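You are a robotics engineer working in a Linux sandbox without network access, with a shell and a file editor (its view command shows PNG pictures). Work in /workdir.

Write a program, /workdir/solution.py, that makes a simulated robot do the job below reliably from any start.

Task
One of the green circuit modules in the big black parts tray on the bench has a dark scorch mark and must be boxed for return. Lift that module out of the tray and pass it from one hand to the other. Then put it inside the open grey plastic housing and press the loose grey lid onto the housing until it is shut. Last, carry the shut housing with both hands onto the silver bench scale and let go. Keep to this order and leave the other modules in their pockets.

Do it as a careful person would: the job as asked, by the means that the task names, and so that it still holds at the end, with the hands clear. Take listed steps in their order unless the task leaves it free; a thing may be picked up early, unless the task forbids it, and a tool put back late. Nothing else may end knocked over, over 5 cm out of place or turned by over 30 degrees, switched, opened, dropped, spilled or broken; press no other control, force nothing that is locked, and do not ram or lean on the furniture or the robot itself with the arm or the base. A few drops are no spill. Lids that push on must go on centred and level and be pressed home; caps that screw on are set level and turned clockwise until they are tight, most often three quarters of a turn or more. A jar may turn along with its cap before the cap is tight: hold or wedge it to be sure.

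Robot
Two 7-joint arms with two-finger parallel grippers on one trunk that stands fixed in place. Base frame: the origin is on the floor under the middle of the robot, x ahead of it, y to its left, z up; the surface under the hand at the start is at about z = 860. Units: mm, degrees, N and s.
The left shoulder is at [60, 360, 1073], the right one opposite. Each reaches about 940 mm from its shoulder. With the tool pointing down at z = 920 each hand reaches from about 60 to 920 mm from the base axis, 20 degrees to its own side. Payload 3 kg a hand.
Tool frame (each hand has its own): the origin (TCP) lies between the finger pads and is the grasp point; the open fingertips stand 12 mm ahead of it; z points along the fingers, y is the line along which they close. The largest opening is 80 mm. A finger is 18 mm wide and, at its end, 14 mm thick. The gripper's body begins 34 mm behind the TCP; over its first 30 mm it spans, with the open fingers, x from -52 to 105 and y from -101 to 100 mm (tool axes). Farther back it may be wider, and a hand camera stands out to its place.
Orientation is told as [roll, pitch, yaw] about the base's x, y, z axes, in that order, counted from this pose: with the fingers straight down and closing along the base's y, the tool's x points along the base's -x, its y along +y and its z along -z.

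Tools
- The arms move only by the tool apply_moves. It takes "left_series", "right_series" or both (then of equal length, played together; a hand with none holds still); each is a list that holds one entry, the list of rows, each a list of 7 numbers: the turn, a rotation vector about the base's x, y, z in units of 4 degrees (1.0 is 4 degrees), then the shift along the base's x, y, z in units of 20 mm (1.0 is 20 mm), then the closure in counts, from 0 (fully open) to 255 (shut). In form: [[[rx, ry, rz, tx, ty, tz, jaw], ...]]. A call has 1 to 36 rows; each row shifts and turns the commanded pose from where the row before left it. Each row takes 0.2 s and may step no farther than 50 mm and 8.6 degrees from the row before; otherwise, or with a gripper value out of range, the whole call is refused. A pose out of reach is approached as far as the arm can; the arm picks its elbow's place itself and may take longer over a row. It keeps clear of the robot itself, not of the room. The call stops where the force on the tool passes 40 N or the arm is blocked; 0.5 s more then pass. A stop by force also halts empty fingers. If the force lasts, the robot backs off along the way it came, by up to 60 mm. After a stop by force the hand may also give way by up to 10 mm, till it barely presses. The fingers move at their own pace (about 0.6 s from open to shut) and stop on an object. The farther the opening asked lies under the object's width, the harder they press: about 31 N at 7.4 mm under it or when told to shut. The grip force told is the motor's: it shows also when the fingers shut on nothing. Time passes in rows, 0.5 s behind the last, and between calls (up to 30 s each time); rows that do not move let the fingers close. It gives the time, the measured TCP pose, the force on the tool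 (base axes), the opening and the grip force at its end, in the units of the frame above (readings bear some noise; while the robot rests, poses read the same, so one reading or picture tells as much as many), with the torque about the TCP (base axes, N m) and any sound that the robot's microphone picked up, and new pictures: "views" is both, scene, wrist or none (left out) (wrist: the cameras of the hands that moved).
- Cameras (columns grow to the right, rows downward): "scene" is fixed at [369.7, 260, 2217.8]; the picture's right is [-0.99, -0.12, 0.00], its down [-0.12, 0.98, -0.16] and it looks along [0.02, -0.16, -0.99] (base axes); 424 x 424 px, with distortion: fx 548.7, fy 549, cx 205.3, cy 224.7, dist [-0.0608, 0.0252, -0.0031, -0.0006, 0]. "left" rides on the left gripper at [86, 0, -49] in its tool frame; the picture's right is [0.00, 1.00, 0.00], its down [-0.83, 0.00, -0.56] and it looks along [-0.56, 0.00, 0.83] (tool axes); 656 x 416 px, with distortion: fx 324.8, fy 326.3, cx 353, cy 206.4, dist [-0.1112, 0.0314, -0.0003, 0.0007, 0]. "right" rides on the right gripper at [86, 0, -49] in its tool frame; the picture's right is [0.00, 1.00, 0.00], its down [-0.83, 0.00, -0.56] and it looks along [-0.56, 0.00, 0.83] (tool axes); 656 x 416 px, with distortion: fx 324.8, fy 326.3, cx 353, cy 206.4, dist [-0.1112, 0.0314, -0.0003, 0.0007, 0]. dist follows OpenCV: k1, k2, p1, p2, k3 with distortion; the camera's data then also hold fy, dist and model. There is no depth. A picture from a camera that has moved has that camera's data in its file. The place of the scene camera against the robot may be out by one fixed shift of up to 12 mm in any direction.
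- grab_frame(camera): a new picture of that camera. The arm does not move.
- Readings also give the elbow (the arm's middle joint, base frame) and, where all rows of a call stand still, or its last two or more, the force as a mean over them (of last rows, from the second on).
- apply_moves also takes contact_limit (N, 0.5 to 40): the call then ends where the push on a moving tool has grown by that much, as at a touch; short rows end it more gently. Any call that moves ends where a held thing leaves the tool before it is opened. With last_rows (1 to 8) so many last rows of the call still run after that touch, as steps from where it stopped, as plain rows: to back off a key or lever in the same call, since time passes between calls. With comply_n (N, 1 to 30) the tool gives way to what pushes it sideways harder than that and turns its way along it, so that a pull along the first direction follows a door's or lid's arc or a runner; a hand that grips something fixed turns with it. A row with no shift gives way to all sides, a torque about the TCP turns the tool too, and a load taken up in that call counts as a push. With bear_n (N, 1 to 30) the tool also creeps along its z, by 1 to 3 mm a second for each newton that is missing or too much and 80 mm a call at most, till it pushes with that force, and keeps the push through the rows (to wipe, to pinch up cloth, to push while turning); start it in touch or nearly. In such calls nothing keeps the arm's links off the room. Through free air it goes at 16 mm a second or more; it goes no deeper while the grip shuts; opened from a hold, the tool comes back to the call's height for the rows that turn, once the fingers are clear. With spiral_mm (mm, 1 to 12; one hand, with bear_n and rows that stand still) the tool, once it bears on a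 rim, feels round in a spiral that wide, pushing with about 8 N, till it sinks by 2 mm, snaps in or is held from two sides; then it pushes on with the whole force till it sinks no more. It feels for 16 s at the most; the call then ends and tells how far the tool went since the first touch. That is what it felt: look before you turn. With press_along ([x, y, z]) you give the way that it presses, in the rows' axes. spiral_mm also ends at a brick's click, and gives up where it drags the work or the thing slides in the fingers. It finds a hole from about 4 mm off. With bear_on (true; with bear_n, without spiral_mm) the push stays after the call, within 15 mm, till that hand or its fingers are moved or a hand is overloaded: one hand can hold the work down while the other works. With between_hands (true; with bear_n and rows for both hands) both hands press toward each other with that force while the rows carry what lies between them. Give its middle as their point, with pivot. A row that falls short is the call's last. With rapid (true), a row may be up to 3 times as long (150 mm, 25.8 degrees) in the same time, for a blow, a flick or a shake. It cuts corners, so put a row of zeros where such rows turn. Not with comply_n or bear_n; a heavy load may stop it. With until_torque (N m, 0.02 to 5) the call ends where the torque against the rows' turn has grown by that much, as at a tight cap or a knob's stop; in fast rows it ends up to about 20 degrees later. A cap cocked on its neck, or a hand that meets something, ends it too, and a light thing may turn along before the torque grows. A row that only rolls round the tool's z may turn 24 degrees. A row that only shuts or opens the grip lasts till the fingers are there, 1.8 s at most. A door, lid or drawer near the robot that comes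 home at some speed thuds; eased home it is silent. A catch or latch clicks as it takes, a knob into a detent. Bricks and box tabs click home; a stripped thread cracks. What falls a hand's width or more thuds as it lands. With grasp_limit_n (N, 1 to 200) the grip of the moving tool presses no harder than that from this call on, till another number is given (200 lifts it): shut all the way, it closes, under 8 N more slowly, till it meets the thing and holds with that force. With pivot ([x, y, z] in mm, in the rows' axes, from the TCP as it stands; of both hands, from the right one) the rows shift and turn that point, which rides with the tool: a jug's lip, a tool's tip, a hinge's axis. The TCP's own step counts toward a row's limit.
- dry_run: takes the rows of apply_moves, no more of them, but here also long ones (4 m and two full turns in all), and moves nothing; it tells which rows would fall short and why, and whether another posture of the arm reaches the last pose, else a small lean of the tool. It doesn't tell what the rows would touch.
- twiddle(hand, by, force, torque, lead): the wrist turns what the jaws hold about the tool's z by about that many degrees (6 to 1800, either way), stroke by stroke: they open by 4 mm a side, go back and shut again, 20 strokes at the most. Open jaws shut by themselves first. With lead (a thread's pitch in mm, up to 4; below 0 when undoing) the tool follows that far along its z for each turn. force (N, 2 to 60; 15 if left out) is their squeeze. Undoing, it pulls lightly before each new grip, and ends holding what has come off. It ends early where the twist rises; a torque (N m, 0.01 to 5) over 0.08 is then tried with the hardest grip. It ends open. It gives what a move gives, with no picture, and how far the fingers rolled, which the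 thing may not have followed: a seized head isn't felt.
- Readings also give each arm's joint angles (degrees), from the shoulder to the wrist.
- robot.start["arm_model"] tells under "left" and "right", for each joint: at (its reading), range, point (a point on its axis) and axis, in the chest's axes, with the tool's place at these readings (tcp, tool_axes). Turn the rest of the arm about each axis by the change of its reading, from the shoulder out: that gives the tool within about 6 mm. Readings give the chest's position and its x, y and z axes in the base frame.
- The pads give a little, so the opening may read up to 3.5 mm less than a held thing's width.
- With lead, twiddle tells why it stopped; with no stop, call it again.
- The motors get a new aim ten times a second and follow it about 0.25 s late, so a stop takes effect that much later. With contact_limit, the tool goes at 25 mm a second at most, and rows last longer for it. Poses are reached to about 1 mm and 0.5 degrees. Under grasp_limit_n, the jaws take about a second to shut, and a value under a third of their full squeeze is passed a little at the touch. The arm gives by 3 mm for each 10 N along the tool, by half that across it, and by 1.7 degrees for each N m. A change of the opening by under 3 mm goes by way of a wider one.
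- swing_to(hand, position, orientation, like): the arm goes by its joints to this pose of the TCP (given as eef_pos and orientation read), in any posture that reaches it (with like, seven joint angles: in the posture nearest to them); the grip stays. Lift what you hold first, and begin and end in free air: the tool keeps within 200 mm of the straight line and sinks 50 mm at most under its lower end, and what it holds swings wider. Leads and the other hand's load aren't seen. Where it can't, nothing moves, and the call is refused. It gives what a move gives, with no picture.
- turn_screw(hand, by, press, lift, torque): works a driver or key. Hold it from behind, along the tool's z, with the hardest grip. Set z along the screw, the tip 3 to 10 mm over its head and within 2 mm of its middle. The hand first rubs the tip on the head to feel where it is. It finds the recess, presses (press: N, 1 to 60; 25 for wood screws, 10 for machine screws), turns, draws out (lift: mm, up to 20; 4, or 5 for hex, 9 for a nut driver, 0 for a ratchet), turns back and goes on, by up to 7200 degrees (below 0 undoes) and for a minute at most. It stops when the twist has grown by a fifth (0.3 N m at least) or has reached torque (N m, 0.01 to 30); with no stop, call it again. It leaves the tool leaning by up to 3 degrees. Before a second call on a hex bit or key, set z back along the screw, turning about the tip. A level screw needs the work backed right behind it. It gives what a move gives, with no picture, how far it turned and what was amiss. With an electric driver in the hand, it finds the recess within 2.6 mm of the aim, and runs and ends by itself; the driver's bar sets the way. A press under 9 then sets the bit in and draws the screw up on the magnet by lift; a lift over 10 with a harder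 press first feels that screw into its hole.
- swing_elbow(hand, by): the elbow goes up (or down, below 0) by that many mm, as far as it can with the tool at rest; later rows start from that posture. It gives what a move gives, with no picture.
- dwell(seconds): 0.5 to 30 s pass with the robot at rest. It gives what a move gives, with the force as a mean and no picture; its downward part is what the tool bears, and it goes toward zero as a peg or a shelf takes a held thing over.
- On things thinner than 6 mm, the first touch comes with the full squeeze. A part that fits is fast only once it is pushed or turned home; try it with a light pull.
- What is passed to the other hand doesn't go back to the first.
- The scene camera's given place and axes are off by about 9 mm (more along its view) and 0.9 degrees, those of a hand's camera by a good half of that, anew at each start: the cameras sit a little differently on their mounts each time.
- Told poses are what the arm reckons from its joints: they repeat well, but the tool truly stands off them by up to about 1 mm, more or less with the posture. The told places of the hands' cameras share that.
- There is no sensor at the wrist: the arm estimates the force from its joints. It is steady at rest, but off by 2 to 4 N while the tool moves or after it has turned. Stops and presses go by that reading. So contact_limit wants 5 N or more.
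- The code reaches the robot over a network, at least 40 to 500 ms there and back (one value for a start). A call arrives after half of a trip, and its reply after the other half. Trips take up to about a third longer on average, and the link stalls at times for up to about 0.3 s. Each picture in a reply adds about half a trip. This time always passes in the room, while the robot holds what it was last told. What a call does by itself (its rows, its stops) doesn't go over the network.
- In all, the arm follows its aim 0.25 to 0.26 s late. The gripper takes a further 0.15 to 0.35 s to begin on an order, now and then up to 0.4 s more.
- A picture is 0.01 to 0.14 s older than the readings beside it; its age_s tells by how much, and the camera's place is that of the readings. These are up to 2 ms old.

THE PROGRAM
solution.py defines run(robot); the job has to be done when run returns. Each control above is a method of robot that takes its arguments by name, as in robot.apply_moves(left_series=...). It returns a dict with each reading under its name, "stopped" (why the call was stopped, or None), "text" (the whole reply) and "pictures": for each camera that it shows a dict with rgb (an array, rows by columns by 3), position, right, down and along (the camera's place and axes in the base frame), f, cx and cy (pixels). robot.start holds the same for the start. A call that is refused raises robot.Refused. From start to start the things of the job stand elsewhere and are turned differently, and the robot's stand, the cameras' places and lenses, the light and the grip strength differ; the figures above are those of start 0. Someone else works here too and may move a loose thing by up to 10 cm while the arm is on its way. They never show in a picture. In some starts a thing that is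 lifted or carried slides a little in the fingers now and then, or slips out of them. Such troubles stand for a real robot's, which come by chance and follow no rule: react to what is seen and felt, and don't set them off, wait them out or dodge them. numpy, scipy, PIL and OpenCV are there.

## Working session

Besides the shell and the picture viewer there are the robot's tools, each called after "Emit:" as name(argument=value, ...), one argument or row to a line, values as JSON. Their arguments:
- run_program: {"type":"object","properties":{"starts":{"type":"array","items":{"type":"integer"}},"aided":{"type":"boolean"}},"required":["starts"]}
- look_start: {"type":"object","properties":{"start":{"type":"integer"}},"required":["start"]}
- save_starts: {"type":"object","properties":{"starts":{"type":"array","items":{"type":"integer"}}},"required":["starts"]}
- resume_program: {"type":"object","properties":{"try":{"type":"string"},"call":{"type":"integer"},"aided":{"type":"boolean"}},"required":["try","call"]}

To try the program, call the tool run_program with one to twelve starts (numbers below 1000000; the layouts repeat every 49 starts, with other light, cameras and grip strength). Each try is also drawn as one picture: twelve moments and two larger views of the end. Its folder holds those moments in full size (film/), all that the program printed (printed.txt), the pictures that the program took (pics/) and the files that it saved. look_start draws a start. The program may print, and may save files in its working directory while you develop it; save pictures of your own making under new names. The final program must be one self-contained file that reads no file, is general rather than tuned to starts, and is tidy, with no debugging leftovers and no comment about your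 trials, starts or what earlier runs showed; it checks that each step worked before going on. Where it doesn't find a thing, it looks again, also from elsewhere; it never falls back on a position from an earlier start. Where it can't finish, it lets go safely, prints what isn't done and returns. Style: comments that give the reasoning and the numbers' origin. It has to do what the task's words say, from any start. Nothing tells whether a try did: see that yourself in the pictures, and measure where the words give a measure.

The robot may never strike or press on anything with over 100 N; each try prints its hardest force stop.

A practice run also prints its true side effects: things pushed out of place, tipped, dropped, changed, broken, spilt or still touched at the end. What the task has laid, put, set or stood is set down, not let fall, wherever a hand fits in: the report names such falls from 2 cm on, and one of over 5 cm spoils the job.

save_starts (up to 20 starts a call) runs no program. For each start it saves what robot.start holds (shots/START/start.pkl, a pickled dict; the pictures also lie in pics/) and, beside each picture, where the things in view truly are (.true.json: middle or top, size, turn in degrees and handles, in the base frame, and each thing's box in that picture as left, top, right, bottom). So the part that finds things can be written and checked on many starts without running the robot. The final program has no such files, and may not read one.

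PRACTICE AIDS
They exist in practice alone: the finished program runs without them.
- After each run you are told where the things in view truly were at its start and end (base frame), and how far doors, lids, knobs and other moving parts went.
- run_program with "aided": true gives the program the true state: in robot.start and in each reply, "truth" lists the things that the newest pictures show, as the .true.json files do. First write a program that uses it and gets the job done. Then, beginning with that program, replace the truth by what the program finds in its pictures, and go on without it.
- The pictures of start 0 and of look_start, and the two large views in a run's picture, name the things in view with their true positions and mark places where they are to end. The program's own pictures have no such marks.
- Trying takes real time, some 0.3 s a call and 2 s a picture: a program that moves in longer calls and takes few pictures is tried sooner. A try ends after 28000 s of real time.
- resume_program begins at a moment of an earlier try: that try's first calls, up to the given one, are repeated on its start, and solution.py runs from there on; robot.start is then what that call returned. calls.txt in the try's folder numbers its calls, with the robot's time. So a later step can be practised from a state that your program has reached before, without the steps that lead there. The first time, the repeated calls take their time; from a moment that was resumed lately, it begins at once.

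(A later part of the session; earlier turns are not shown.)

View /workdir/view/a.png

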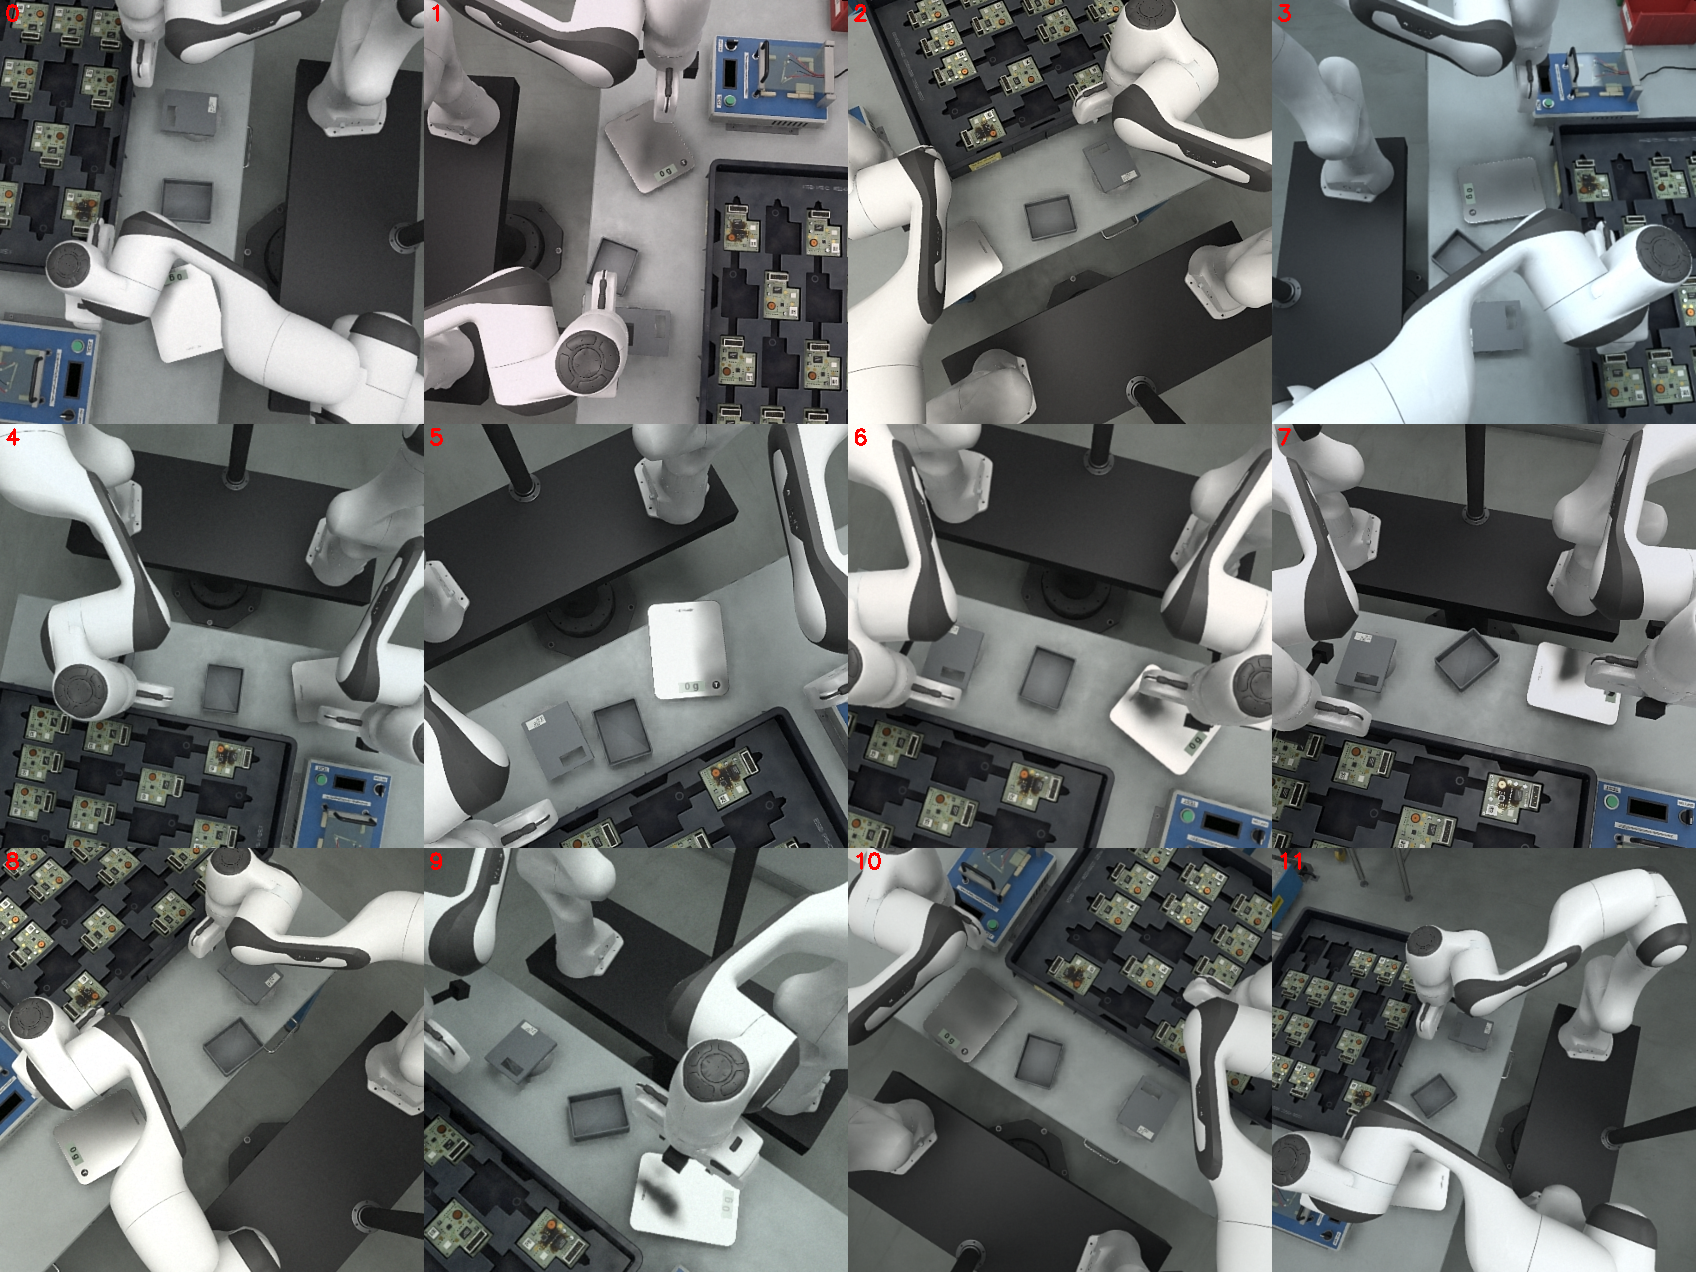

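View /workdir/view/b.png

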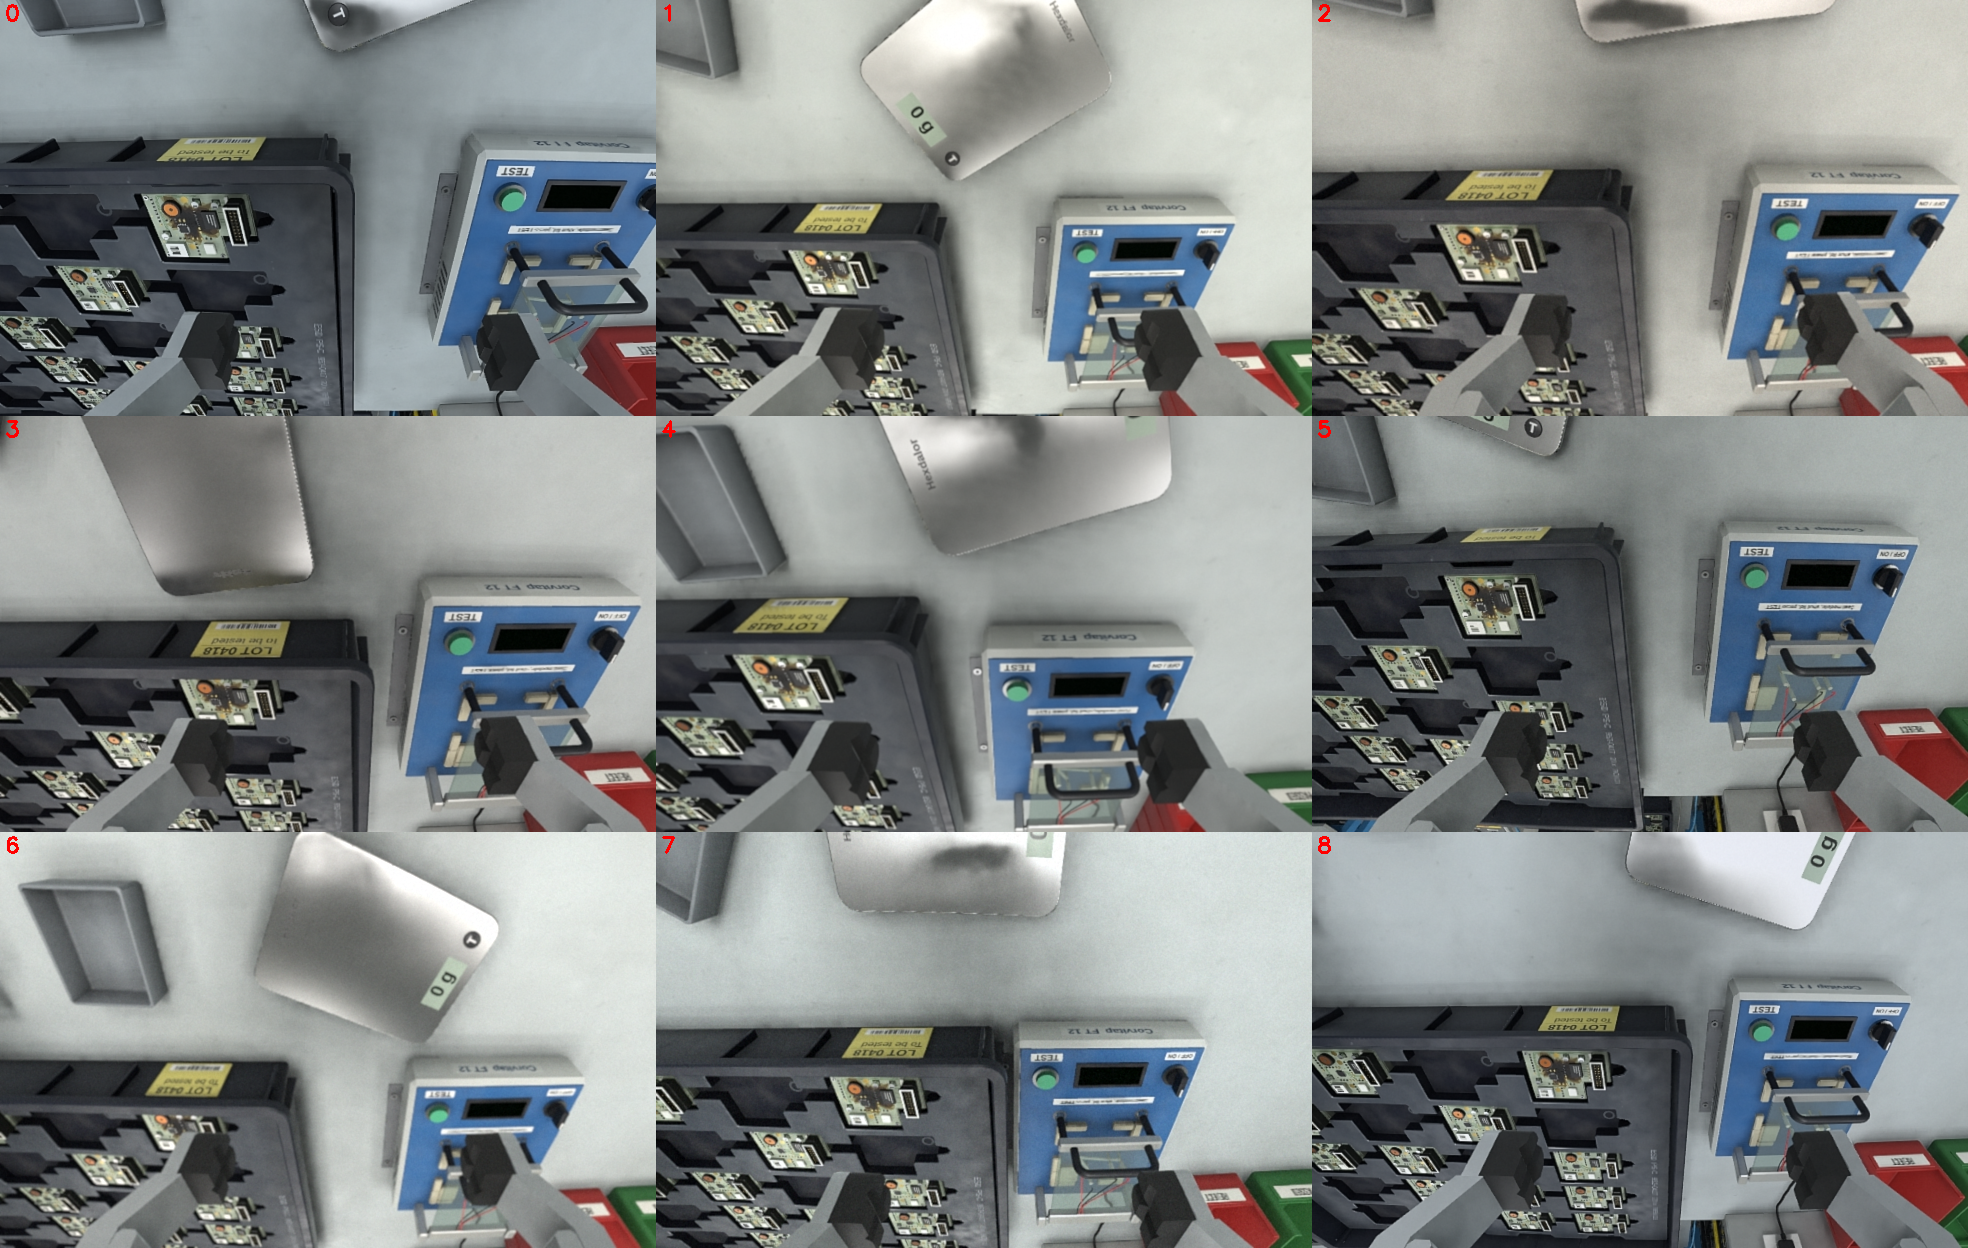

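View /workdir/view/c.png

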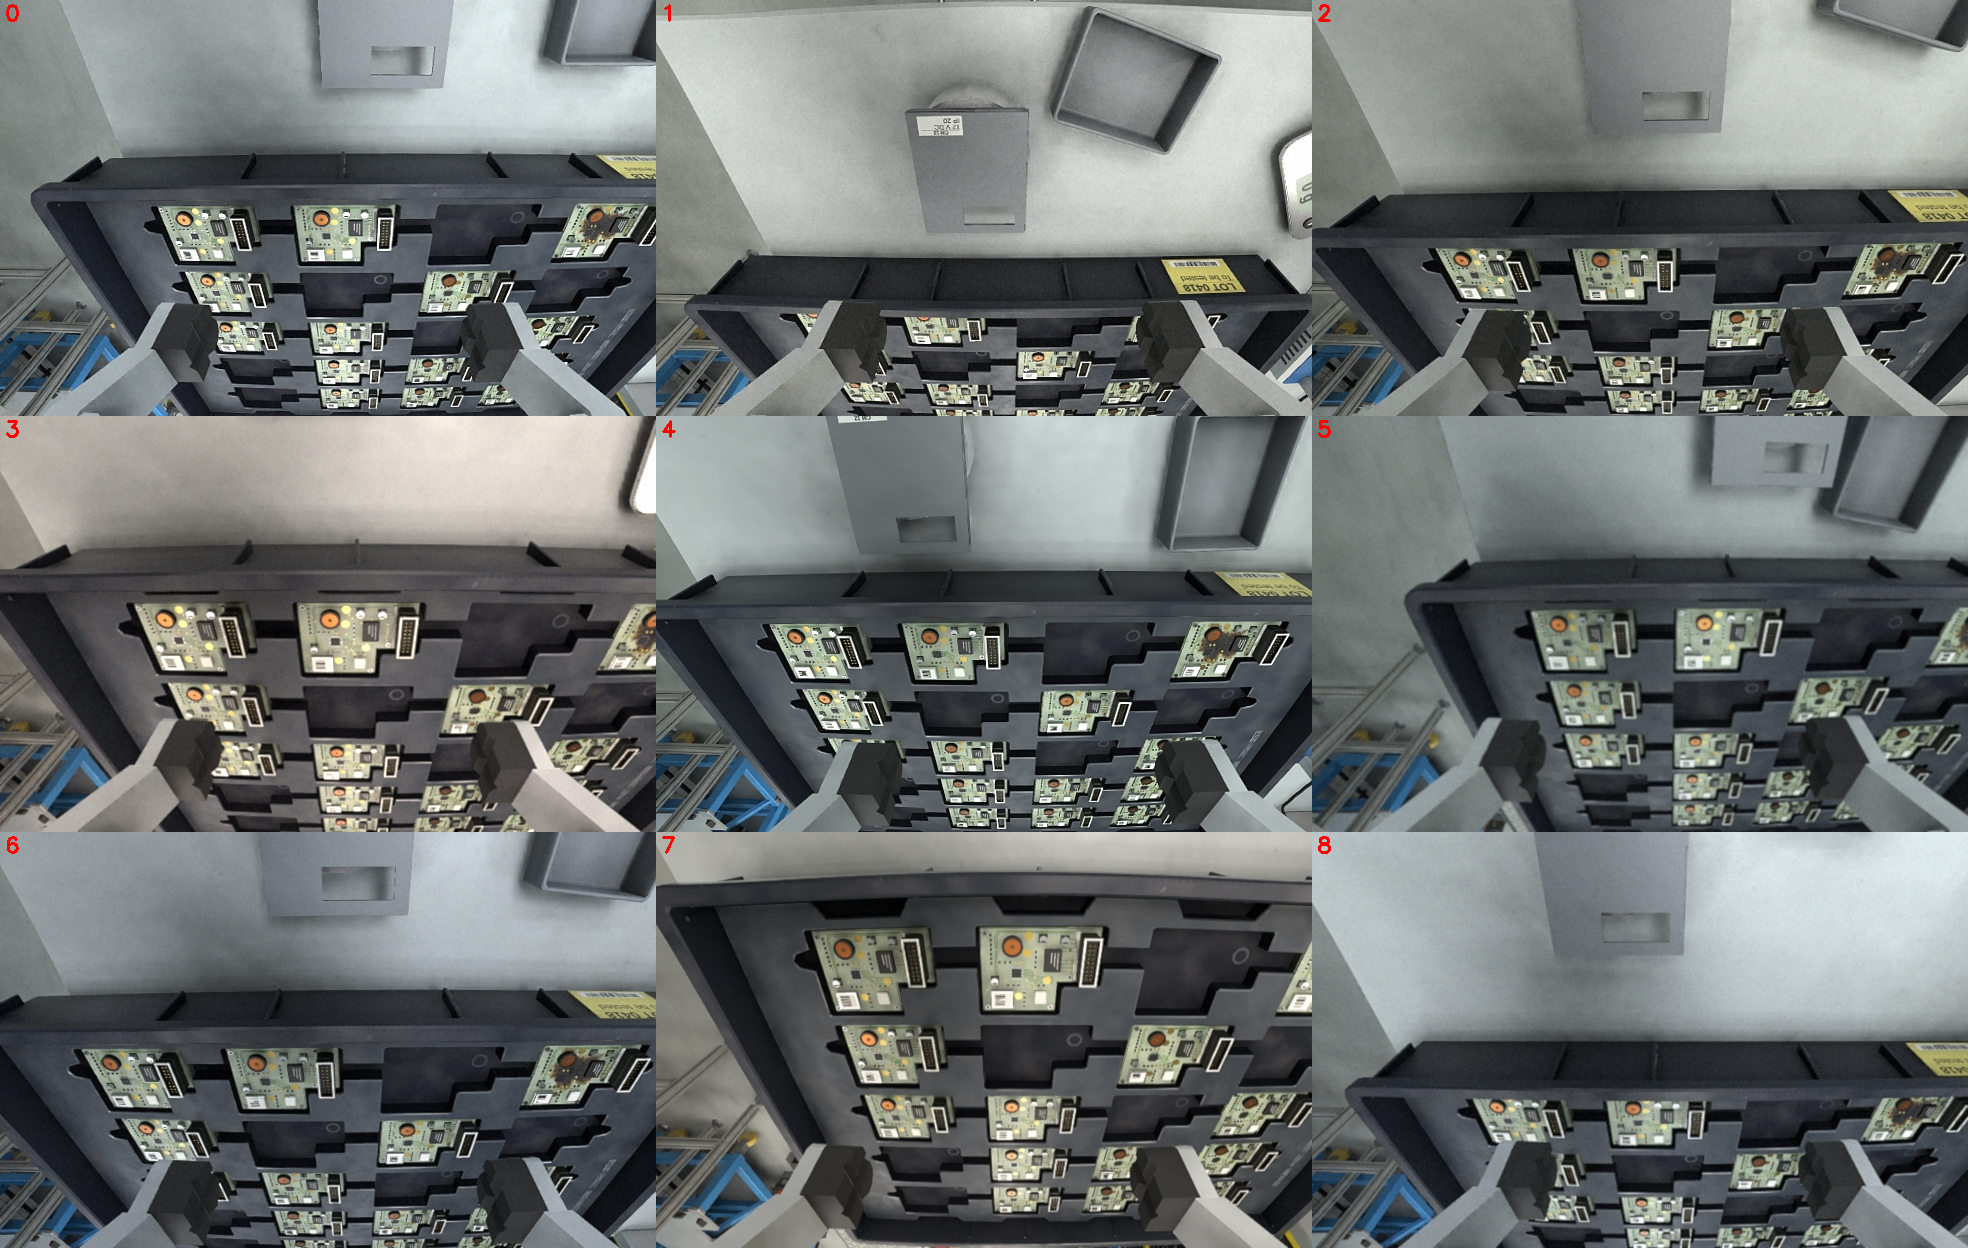

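```bash
cd /workdir; cat > tools/base.py <<'E'
import numpy as np, cv2, pickle
from scipy.spatial.transform import Rotation as Rot
R0=np.diag([-1.,1,-1])
def Rrpy(r,p,y): return Rot.from_euler('xyz',[r,p,y],degrees=True).as_matrix()@R0
def rpy(R): return Rot.from_matrix(R@R0.T).as_euler('xyz',degrees=True)
class B:
    def __init__(s,robot):
        s.r=robot; s.last=robot.start; s.jaw={'left':0,'right':0}; s.n=0
    def pose(s,h): return np.array(s.last[h+'_eef_pos']),Rrpy(*s.last[h+'_orientation'])
    def rows(s,h,p,R,n=None,step=40,ang=8,jaw=None):
        p0,Ra=s.pose(h)
        rv=Rot.from_matrix(R@Ra.T).as_rotvec(degrees=True); d=np.array(p)-p0
        if n is None: n=int(max(1,np.ceil(np.linalg.norm(d)/step),np.ceil(np.linalg.norm(rv)/ang)))
        if jaw is not None: s.jaw[h]=jaw
        return [list(map(float,list(rv/n/4)+list(d/n/20)))+[s.jaw[h]] for _ in range(n)]
    def go(s,h,p,R=None,jaw=None,step=40,ang=8,**k):
        if R is None: R=s.pose(h)[1]
        rows=s.rows(h,p,R,step=step,ang=ang,jaw=jaw)
        while rows:
            s.last=s.r.apply_moves(**{h+'_series':[rows[:36]]},**k); rows=rows[36:]
            if s.last['stopped']: break
        q,Q=s.pose(h)
        print(h,'go',np.round(p,1),np.round(rpy(R),1),'->',q,s.last[h+'_orientation'],'F',s.last[h+'_contact_force'],'w',s.last[h+'_gripper_width'],'g',s.last[h+'_grip_force'],'J',s.last[h+'_joint angles'],s.last['stopped'])
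        return s.last
    def snap(s,c,name):
        r=s.r.grab_frame(camera=c)
        pickle.dump(r,open(name+'.pkl','wb'))
        cv2.imwrite(name+'.png',r['pictures'][c]['rgb'][:,:,::-1])
        return r
    def look(s,h,target,dist,tilt,yaw):
        # camera looks at target from dist; tilt = angle of view from vertical
        R=Rrpy(0,34.1-tilt,yaw)
        al=R@np.array([-.56,0,.83]); cam=np.array(target)-dist*al
        p=cam-R@np.array([86,0,-49.])
        return s.go(h,p,R)
E
cat tools/base.py > solution.py; cat >> solution.py <<'E'
def run(robot):
    b=B(robot)
    T={t['name']:t for t in robot.start['truth']}
    print(robot.start.keys())
    M=np.array(T['scorched control module']['centre']); H=np.array(T['module housing']['centre']); L=np.array(T['housing lid']['centre']); S=np.array(T['bench scale']['centre'])
    b.look('left',M,200,0,0); r=b.snap('left','m_top'); print(r.keys()); print(r['text'])
    b.look('left',M,170,34,0); b.snap('left','m_34')
    b.look('left',M,170,34,-90); b.snap('left','m_34_m90')
    b.look('left',M,170,45,-45); b.snap('left','m_45_m45')
    b.look('left',M,200,34,0)
    b.look('left',S,300,0,0); b.snap('left','s_top')
    b.look('left',H,220,0,0); b.snap('left','h_top')
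    b.look('left',H,200,40,0); b.snap('left','h_40')
    b.go('left',[500,400,1150],Rrpy(0,0,0))
    b.look('right',L,220,0,0); b.snap('right','l_top')
    b.look('right',L,200,40,0); b.snap('right','l_40')
    b.look('right',L,220,60,0); b.snap('right','l_60')
    b.look('right',L,220,60,90); b.snap('right','l_60_90')
    b.look('right',L,220,75,90); b.snap('right','l_75_90')
    b.snap('scene','sc')
E
```

```text
(no output)
```

Emit:
run_program(
  starts=[0],
  aided=true,
)

```text
start 0: the program ran to its end; ended at 34 s after 27 calls; force stops 0; side effects: none; picture: runs/004_start0/film.png
truly, at the start (base frame, mm): scorched control module middle [684.0, 54.0, 924.0], turned 0.0 degrees; module housing middle [433.0, -11.0, 879.0], turned 92.0 degrees; bench scale middle [409.0, 260.0, 869.0], turned 21.0 degrees; housing lid middle [450.0, -230.0, 913.0], turned -90.0 degrees; bench scale tare button middle [491.0, 200.0, 879.0], slid to -0.0 (shut 0.0, open 2.0); yellow lot label middle [602.0, 79.0, 906.0], turned -90.0 degrees; green test button middle [645.0, 367.0, 921.0], slid to -0.0 (shut 0.0, open 4.0); control module middle [684.0, -267.0, 924.0], turned 0.0 degrees; duct tape middle [430.0, -230.0, 884.0], turned -90.0 degrees; control module middle [684.0, -426.0, 924.0], turned 0.0 degrees; tester lid middle [796.0, 445.0, 963.0], turned to 0.0 degrees (shut 0.0, open 100.0); sprung test probes middle [785.0, 444.0, 935.0], slid to -0.0 (shut 0.0, open 5.0); tester power switch middle [645.0, 525.0, 927.0], turned to 0.0 degrees (shut 0.0, open 90.0); control module middle [787.0, -106.0, 924.0], turned 0.0 degrees; control module middle [786.0, -426.0, 924.0], turned 0.0 degrees; control module middle [890.0, 53.0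, 924.0], turned 0.0 degrees
truly, at the end (base frame, mm): scorched control module middle [684.0, 54.0, 924.0], turned 0.0 degrees; module housing middle [433.0, -11.0, 879.0], turned 92.0 degrees; bench scale middle [409.0, 260.0, 869.0], turned 21.0 degrees; housing lid middle [450.0, -230.0, 913.0], turned -90.0 degrees; duct tape middle [430.0, -230.0, 884.0], turned -90.0 degrees; control module middle [684.0, -267.0, 924.0], turned 0.0 degrees; control module middle [684.0, -426.0, 924.0], turned 0.0 degrees; green test button middle [645.0, 367.0, 921.0], slid to -0.0 (shut 0.0, open 4.0); tester power switch middle [645.0, 525.0, 927.0], turned to 0.0 degrees (shut 0.0, open 90.0); right bench drawer middle [412.0, -220.0, 693.0], slid to 0.0 (shut 0.0, open 220.0); bench scale tare button middle [491.0, 200.0, 879.0], slid to -0.0 (shut 0.0, open 2.0); control module middle [786.0, -426.0, 924.0], turned 0.0 degrees; tester lid middle [796.0, 445.0, 963.0], turned to 0.0 degrees (shut 0.0, open 100.0); sprung test probes middle [785.0, 444.0, 935.0], slid to -0.0 (shut 0.0, open 5.0); control module middle [787.0, -106.0, 924.0], turned 0.0 degrees; yellow lot label middle [602.0, 79.0, 906.0], turned -90.0 degrees
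truly, parts that move: bench scale tare button slides from 0 (shut) to 2 (open) mm: -0 at the start, -0 to -0 on the way, -0 at the end; green test button slides from 0 (shut) to 4 (open) mm: -0 at the start, -0 to -0 on the way, -0 at the end; tester lid turns from 0 (shut) to 100 (open) degrees: 0 at the start, 0 to 0 on the way, 0 at the end; sprung test probes slides from 0 (shut) to 5 (open) mm: -0 at the start, -0 to -0 on the way, -0 at the end; tester power switch turns from 0 (shut) to 90 (open) degrees: 0 at the start, 0 to 0 on the way, 0 at the end; right bench drawer slides from 0 (shut) to 220 (open) mm: 0 at the start, 0 to 0 on the way, 0 at the end
1035.5] [ 0.  34.1  0. ] -> [ 689.5   92.  1058.4] [0.1, 26.0, 0.1] F [-1.7, 0.9, 0.6] w 80.0 g 0.1 J [16.9, 56.2, 8.9, 31.7, 3.0, 116.5, 24.3] None
dict_keys(['stopped', 'text', 'taken', 'truth', 'pictures'])
taken
left go [ 675.    54.  1016.1] [0.  0.1 0. ] -> [ 676.    54.9 1016.2] [0.1, 0.4, 0.0] F [-0.4, 2.6, 1.4] w 80.0 g 0.1 J [20.4, 27.7, 7.3, 88.1, -3.6, 64.9, 28.5] None
left go [ 684.    63.  1016.1] [  0.    0.1 -90. ] -> [ 684.3   62.8 1015.4] [-0.1, -0.1, -90.2] F [-0.6, 1.3, -1.0] w 80.0 g 0.0 J [9.1, 29.5, 20.4, 87.2, -10.7, 65.3, -58.7] None
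left go [ 665.3   72.7 1012.7] [  0.  -10.9 -45. ] -> [ 664.7   72.9 1013.3] [-0.1, -11.3, -44.5] F [-2.0, 2.2, 1.7] w 80.0 g 0.0 J [10.3, 19.5, 15.7, 105.0, -1.8, 45.7, -18.8] None
left go [ 658.2   54.  1041. ] [0.  0.1 0. ] -> [ 658.4   54.  1040.3] [-0.1, 0.4, -0.2] F [-1.4, 1.3, -0.9] w 80.0 g 0.0 J [19.5, 23.7, 9.0, 90.8, -3.6, 66.2, 29.0] None
left go [ 453.2  260.  1080.6] [ 0.  34.1  0. ] -> [ 453.2  260.1 1081.1] [-0.2, 33.7, -0.4] F [-1.7, -0.7, -1.4] w 80.0 g 0.1 J [7.3, -3.7, 3.7, 119.4, 6.3, 97.4, 9.5] None
left go [ 477.1  -11.  1010.5] [ 0.  34.1  0. ] -> [ 476.6  -10.7 1010.2] [0.3, 34.2, 0.3] F [-1.8, 1.8, 0.7] w 80.0 g 0.1 J [21.8, 22.9, 15.2, 96.5, 14.0, 89.5, 33.9] None
left go [395.1 -11.  992.7] [ 0.  -5.9  0. ] -> [395.3 -11.6 992.8] [0.1, -5.7, 0.0] F [-0.6, 2.2, -0.3] w 80.0 g 0.0 J [29.1, -4.1, 19.8, 136.6, -4.3, 43.6, 51.9] None
left go [ 500  400 1150] [0. 0. 0.] -> [ 499.8  400.5 1149.6] [-0.3, 0.0, 0.0] F [0.3, -0.4, 1.3] w 80.0 g 0.1 J [9.9, -21.8, -13.3, 129.1, -4.9, 72.2, -1.1] None
right go [ 494.1 -230.  1044.5] [ 0.  34.1  0. ] -> [ 493.3 -229.8 1044.7] [0.1, 34.1, 0.0] F [-0.2, 2.0, 1.3] w 80.0 g 0.1 J [7.0, 6.1, 6.4, 113.0, 7.0, 94.2, 12.0] None
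right go [ 412.1 -230.  1026.7] [ 0.  -5.9  0. ] -> [ 413.5 -230.6 1026.8] [-0.1, -5.8, -0.2] F [-0.7, 0.5, -0.4] w 80.0 g 0.1 J [9.9, -30.9, 11.2, 156.9, 5.0, 48.2, 16.9] None
right go [ 358.2 -230.  1016.9] [  0.  -25.9   0. ] -> [ 358.2 -229.1 1017.3] [-0.2, -26.2, 0.4] F [-0.5, 0.2, -1.6] w 80.0 g 0.0 J [-14.5, -72.1, 56.8, 173.3, 60.2, 50.0, -11.4] None
right go [ 450.  -321.8 1016.9] [  0.  -25.9  90. ] -> [ 450.5 -322.4 1017.2] [0.0, -25.5, 90.0] F [-0.8, -2.3, 1.3] w 80.0 g 0.0 J [-24.1, -22.8, 19.4, 150.0, 38.3, 60.9, -118.2] None
right go [ 450.  -345.6  989.6] [  0.  -40.9  90. ] -> [ 449.9 -344.9  989.9] [-0.2, -40.9, 90.1] F [-0.5, -3.5, 1.4] w 80.0 g 0.1 J [-24.8, -14.1, 11.1, 149.0, 47.1, 66.1, -132.5] None
```

```bash
cd /workdir; ls runs/004_start0 runs/004_start0/*/ | head -80; head -c 1500 runs/004_start0/printed.txt; cat runs/004_start0/calls.txt | head -10; cat > tools/grid.py <<'E'
import sys,cv2,numpy as np
out=sys.argv[1]; n=int(sys.argv[2]); sc=float(sys.argv[3])
ims=[cv2.imread(f) for f in sys.argv[4:]]
h=max(i.shape[0] for i in ims); w=max(i.shape[1] for i in ims)
o=[]
for f,i in zip(sys.argv[4:],ims):
    c=np.zeros((h,w,3),np.uint8); c[:i.shape[0],:i.shape[1]]=i
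    c=cv2.resize(c,None,fx=sc,fy=sc,interpolation=cv2.INTER_CUBIC if sc>1 else cv2.INTER_AREA)
    cv2.putText(c,'/'.join(f.split('/')[-3:])[-40:],(5,15),0,0.5,(0,0,255),1); o.append(c)
while len(o)%n: o.append(np.zeros_like(o[0]))
cv2.imwrite(out,np.vstack([np.hstack(o[i:i+n]) for i in range(0,len(o),n)]))
E
D=runs/004_start0; python3 tools/grid.py view/a.png 2 1.5 $D/m_*.png;  python3 tools/grid.py view/b.png 3 1 $D/[hls]_*.png
```

```text
runs/004_start0:
calls.txt
film
film.png
h_40.pkl
h_40.png
h_top.pkl
h_top.png
l_40.pkl
l_40.png
l_60.pkl
l_60.png
l_60_90.pkl
l_60_90.png
l_75_90.pkl
l_75_90.png
l_top.pkl
l_top.png
m_34.pkl
m_34.png
m_34_m90.pkl
m_34_m90.png
m_45_m45.pkl
m_45_m45.png
m_top.pkl
m_top.png
pics
printed.txt
s_top.pkl
s_top.png
sc.pkl
sc.png
solution.py

runs/004_start0/film/:
00_0s.png
01_8s.png
02_8s.png
03_14s.png
04_19s.png
05_19s.png
06_24s.png
07_24s.png
08_32s.png
09_34s.png
10_34s.png
11_34s.png

runs/004_start0/pics/:
000_left.json
000_left.png
000_right.json
000_right.png
000_scene.json
000_scene.png
002_left.json
002_left.png
004_left.json
004_left.png
007_left.json
007_left.png
009_left.json
009_left.png
013_left.json
013_left.png
015_left.json
015_left.png
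017_left.json
017_left.png
022_right.json
022_right.png
024_right.json
024_right.png
026_right.json
026_right.png
029_right.json
029_right.png
031_right.json
031_right.png
032_scene.json
dict_keys(['stopped', 'text', 'time', 'left_eef_pos', 'left_orientation', 'left_contact_force', 'left_ft_torque', 'left_gripper_width', 'left_grip_force', 'left_joint angles', 'left_elbow', 'right_eef_pos', 'right_orientation', 'right_contact_force', 'right_ft_torque', 'right_gripper_width', 'right_grip_force', 'right_joint angles', 'right_elbow', 'chest position', 'chest axes', 'truth', 'pictures', 'arm_model'])
left go [ 728.1   54.  1035.5] [ 0.  34.1  0. ] -> [ 689.5   92.  1058.4] [0.1, 26.0, 0.1] F [-1.7, 0.9, 0.6] w 80.0 g 0.1 J [16.9, 56.2, 8.9, 31.7, 3.0, 116.5, 24.3] None
dict_keys(['stopped', 'text', 'taken', 'truth', 'pictures'])
taken
left go [ 675.    54.  1016.1] [0.  0.1 0. ] -> [ 676.    54.9 1016.2] [0.1, 0.4, 0.0] F [-0.4, 2.6, 1.4] w 80.0 g 0.1 J [20.4, 27.7, 7.3, 88.1, -3.6, 64.9, 28.5] None
left go [ 684.    63.  1016.1] [  0.    0.1 -90. ] -> [ 684.3   62.8 1015.4] [-0.1, -0.1, -90.2] F [-0.6, 1.3, -1.0] w 80.0 g 0.0 J [9.1, 29.5, 20.4, 87.2, -10.7, 65.3, -58.7] None
left go [ 665.3   72.7 1012.7] [  0.  -10.9 -45. ] -> [ 664.7   72.9 1013.3] [-0.1, -11.3, -44.5] F [-2.0, 2.2, 1.7] w 80.0 g 0.0 J [10.3, 19.5, 15.7, 105.0, -1.8, 45.7, -18.8] None
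left go [ 658.2   54.  1041. ] [0.  0.1 0. ] -> [ 658.4   54.  1040.3] [-0.1, 0.4, -0.2] F [-1.4, 1.3, -0.9] w 80.0 g 0.0 J [19.5, 23.7, 9.0, 90.8, -3.6, 66.2, 29.0] None
left go [ 453.2  260.  1080.6] [ 0.  34.1  0. ] -> [ 453.2  260.1 1081.1] [-0.2, 33.7, -0.4] F [-1.7, -0.7, -1.4] w 80.0 g 0.1 J [7.3, -3.7, 31 2.3 s apply_moves
2 2.5 s grab_frame
3 4.2 s apply_moves
4 4.4 s grab_frame
5 7.6 s apply_moves
6 7.8 s grab_frame
7 9.8 s apply_moves
8 10.0 s grab_frame
9 12.1 s apply_moves
10 14.3 s apply_moves
```

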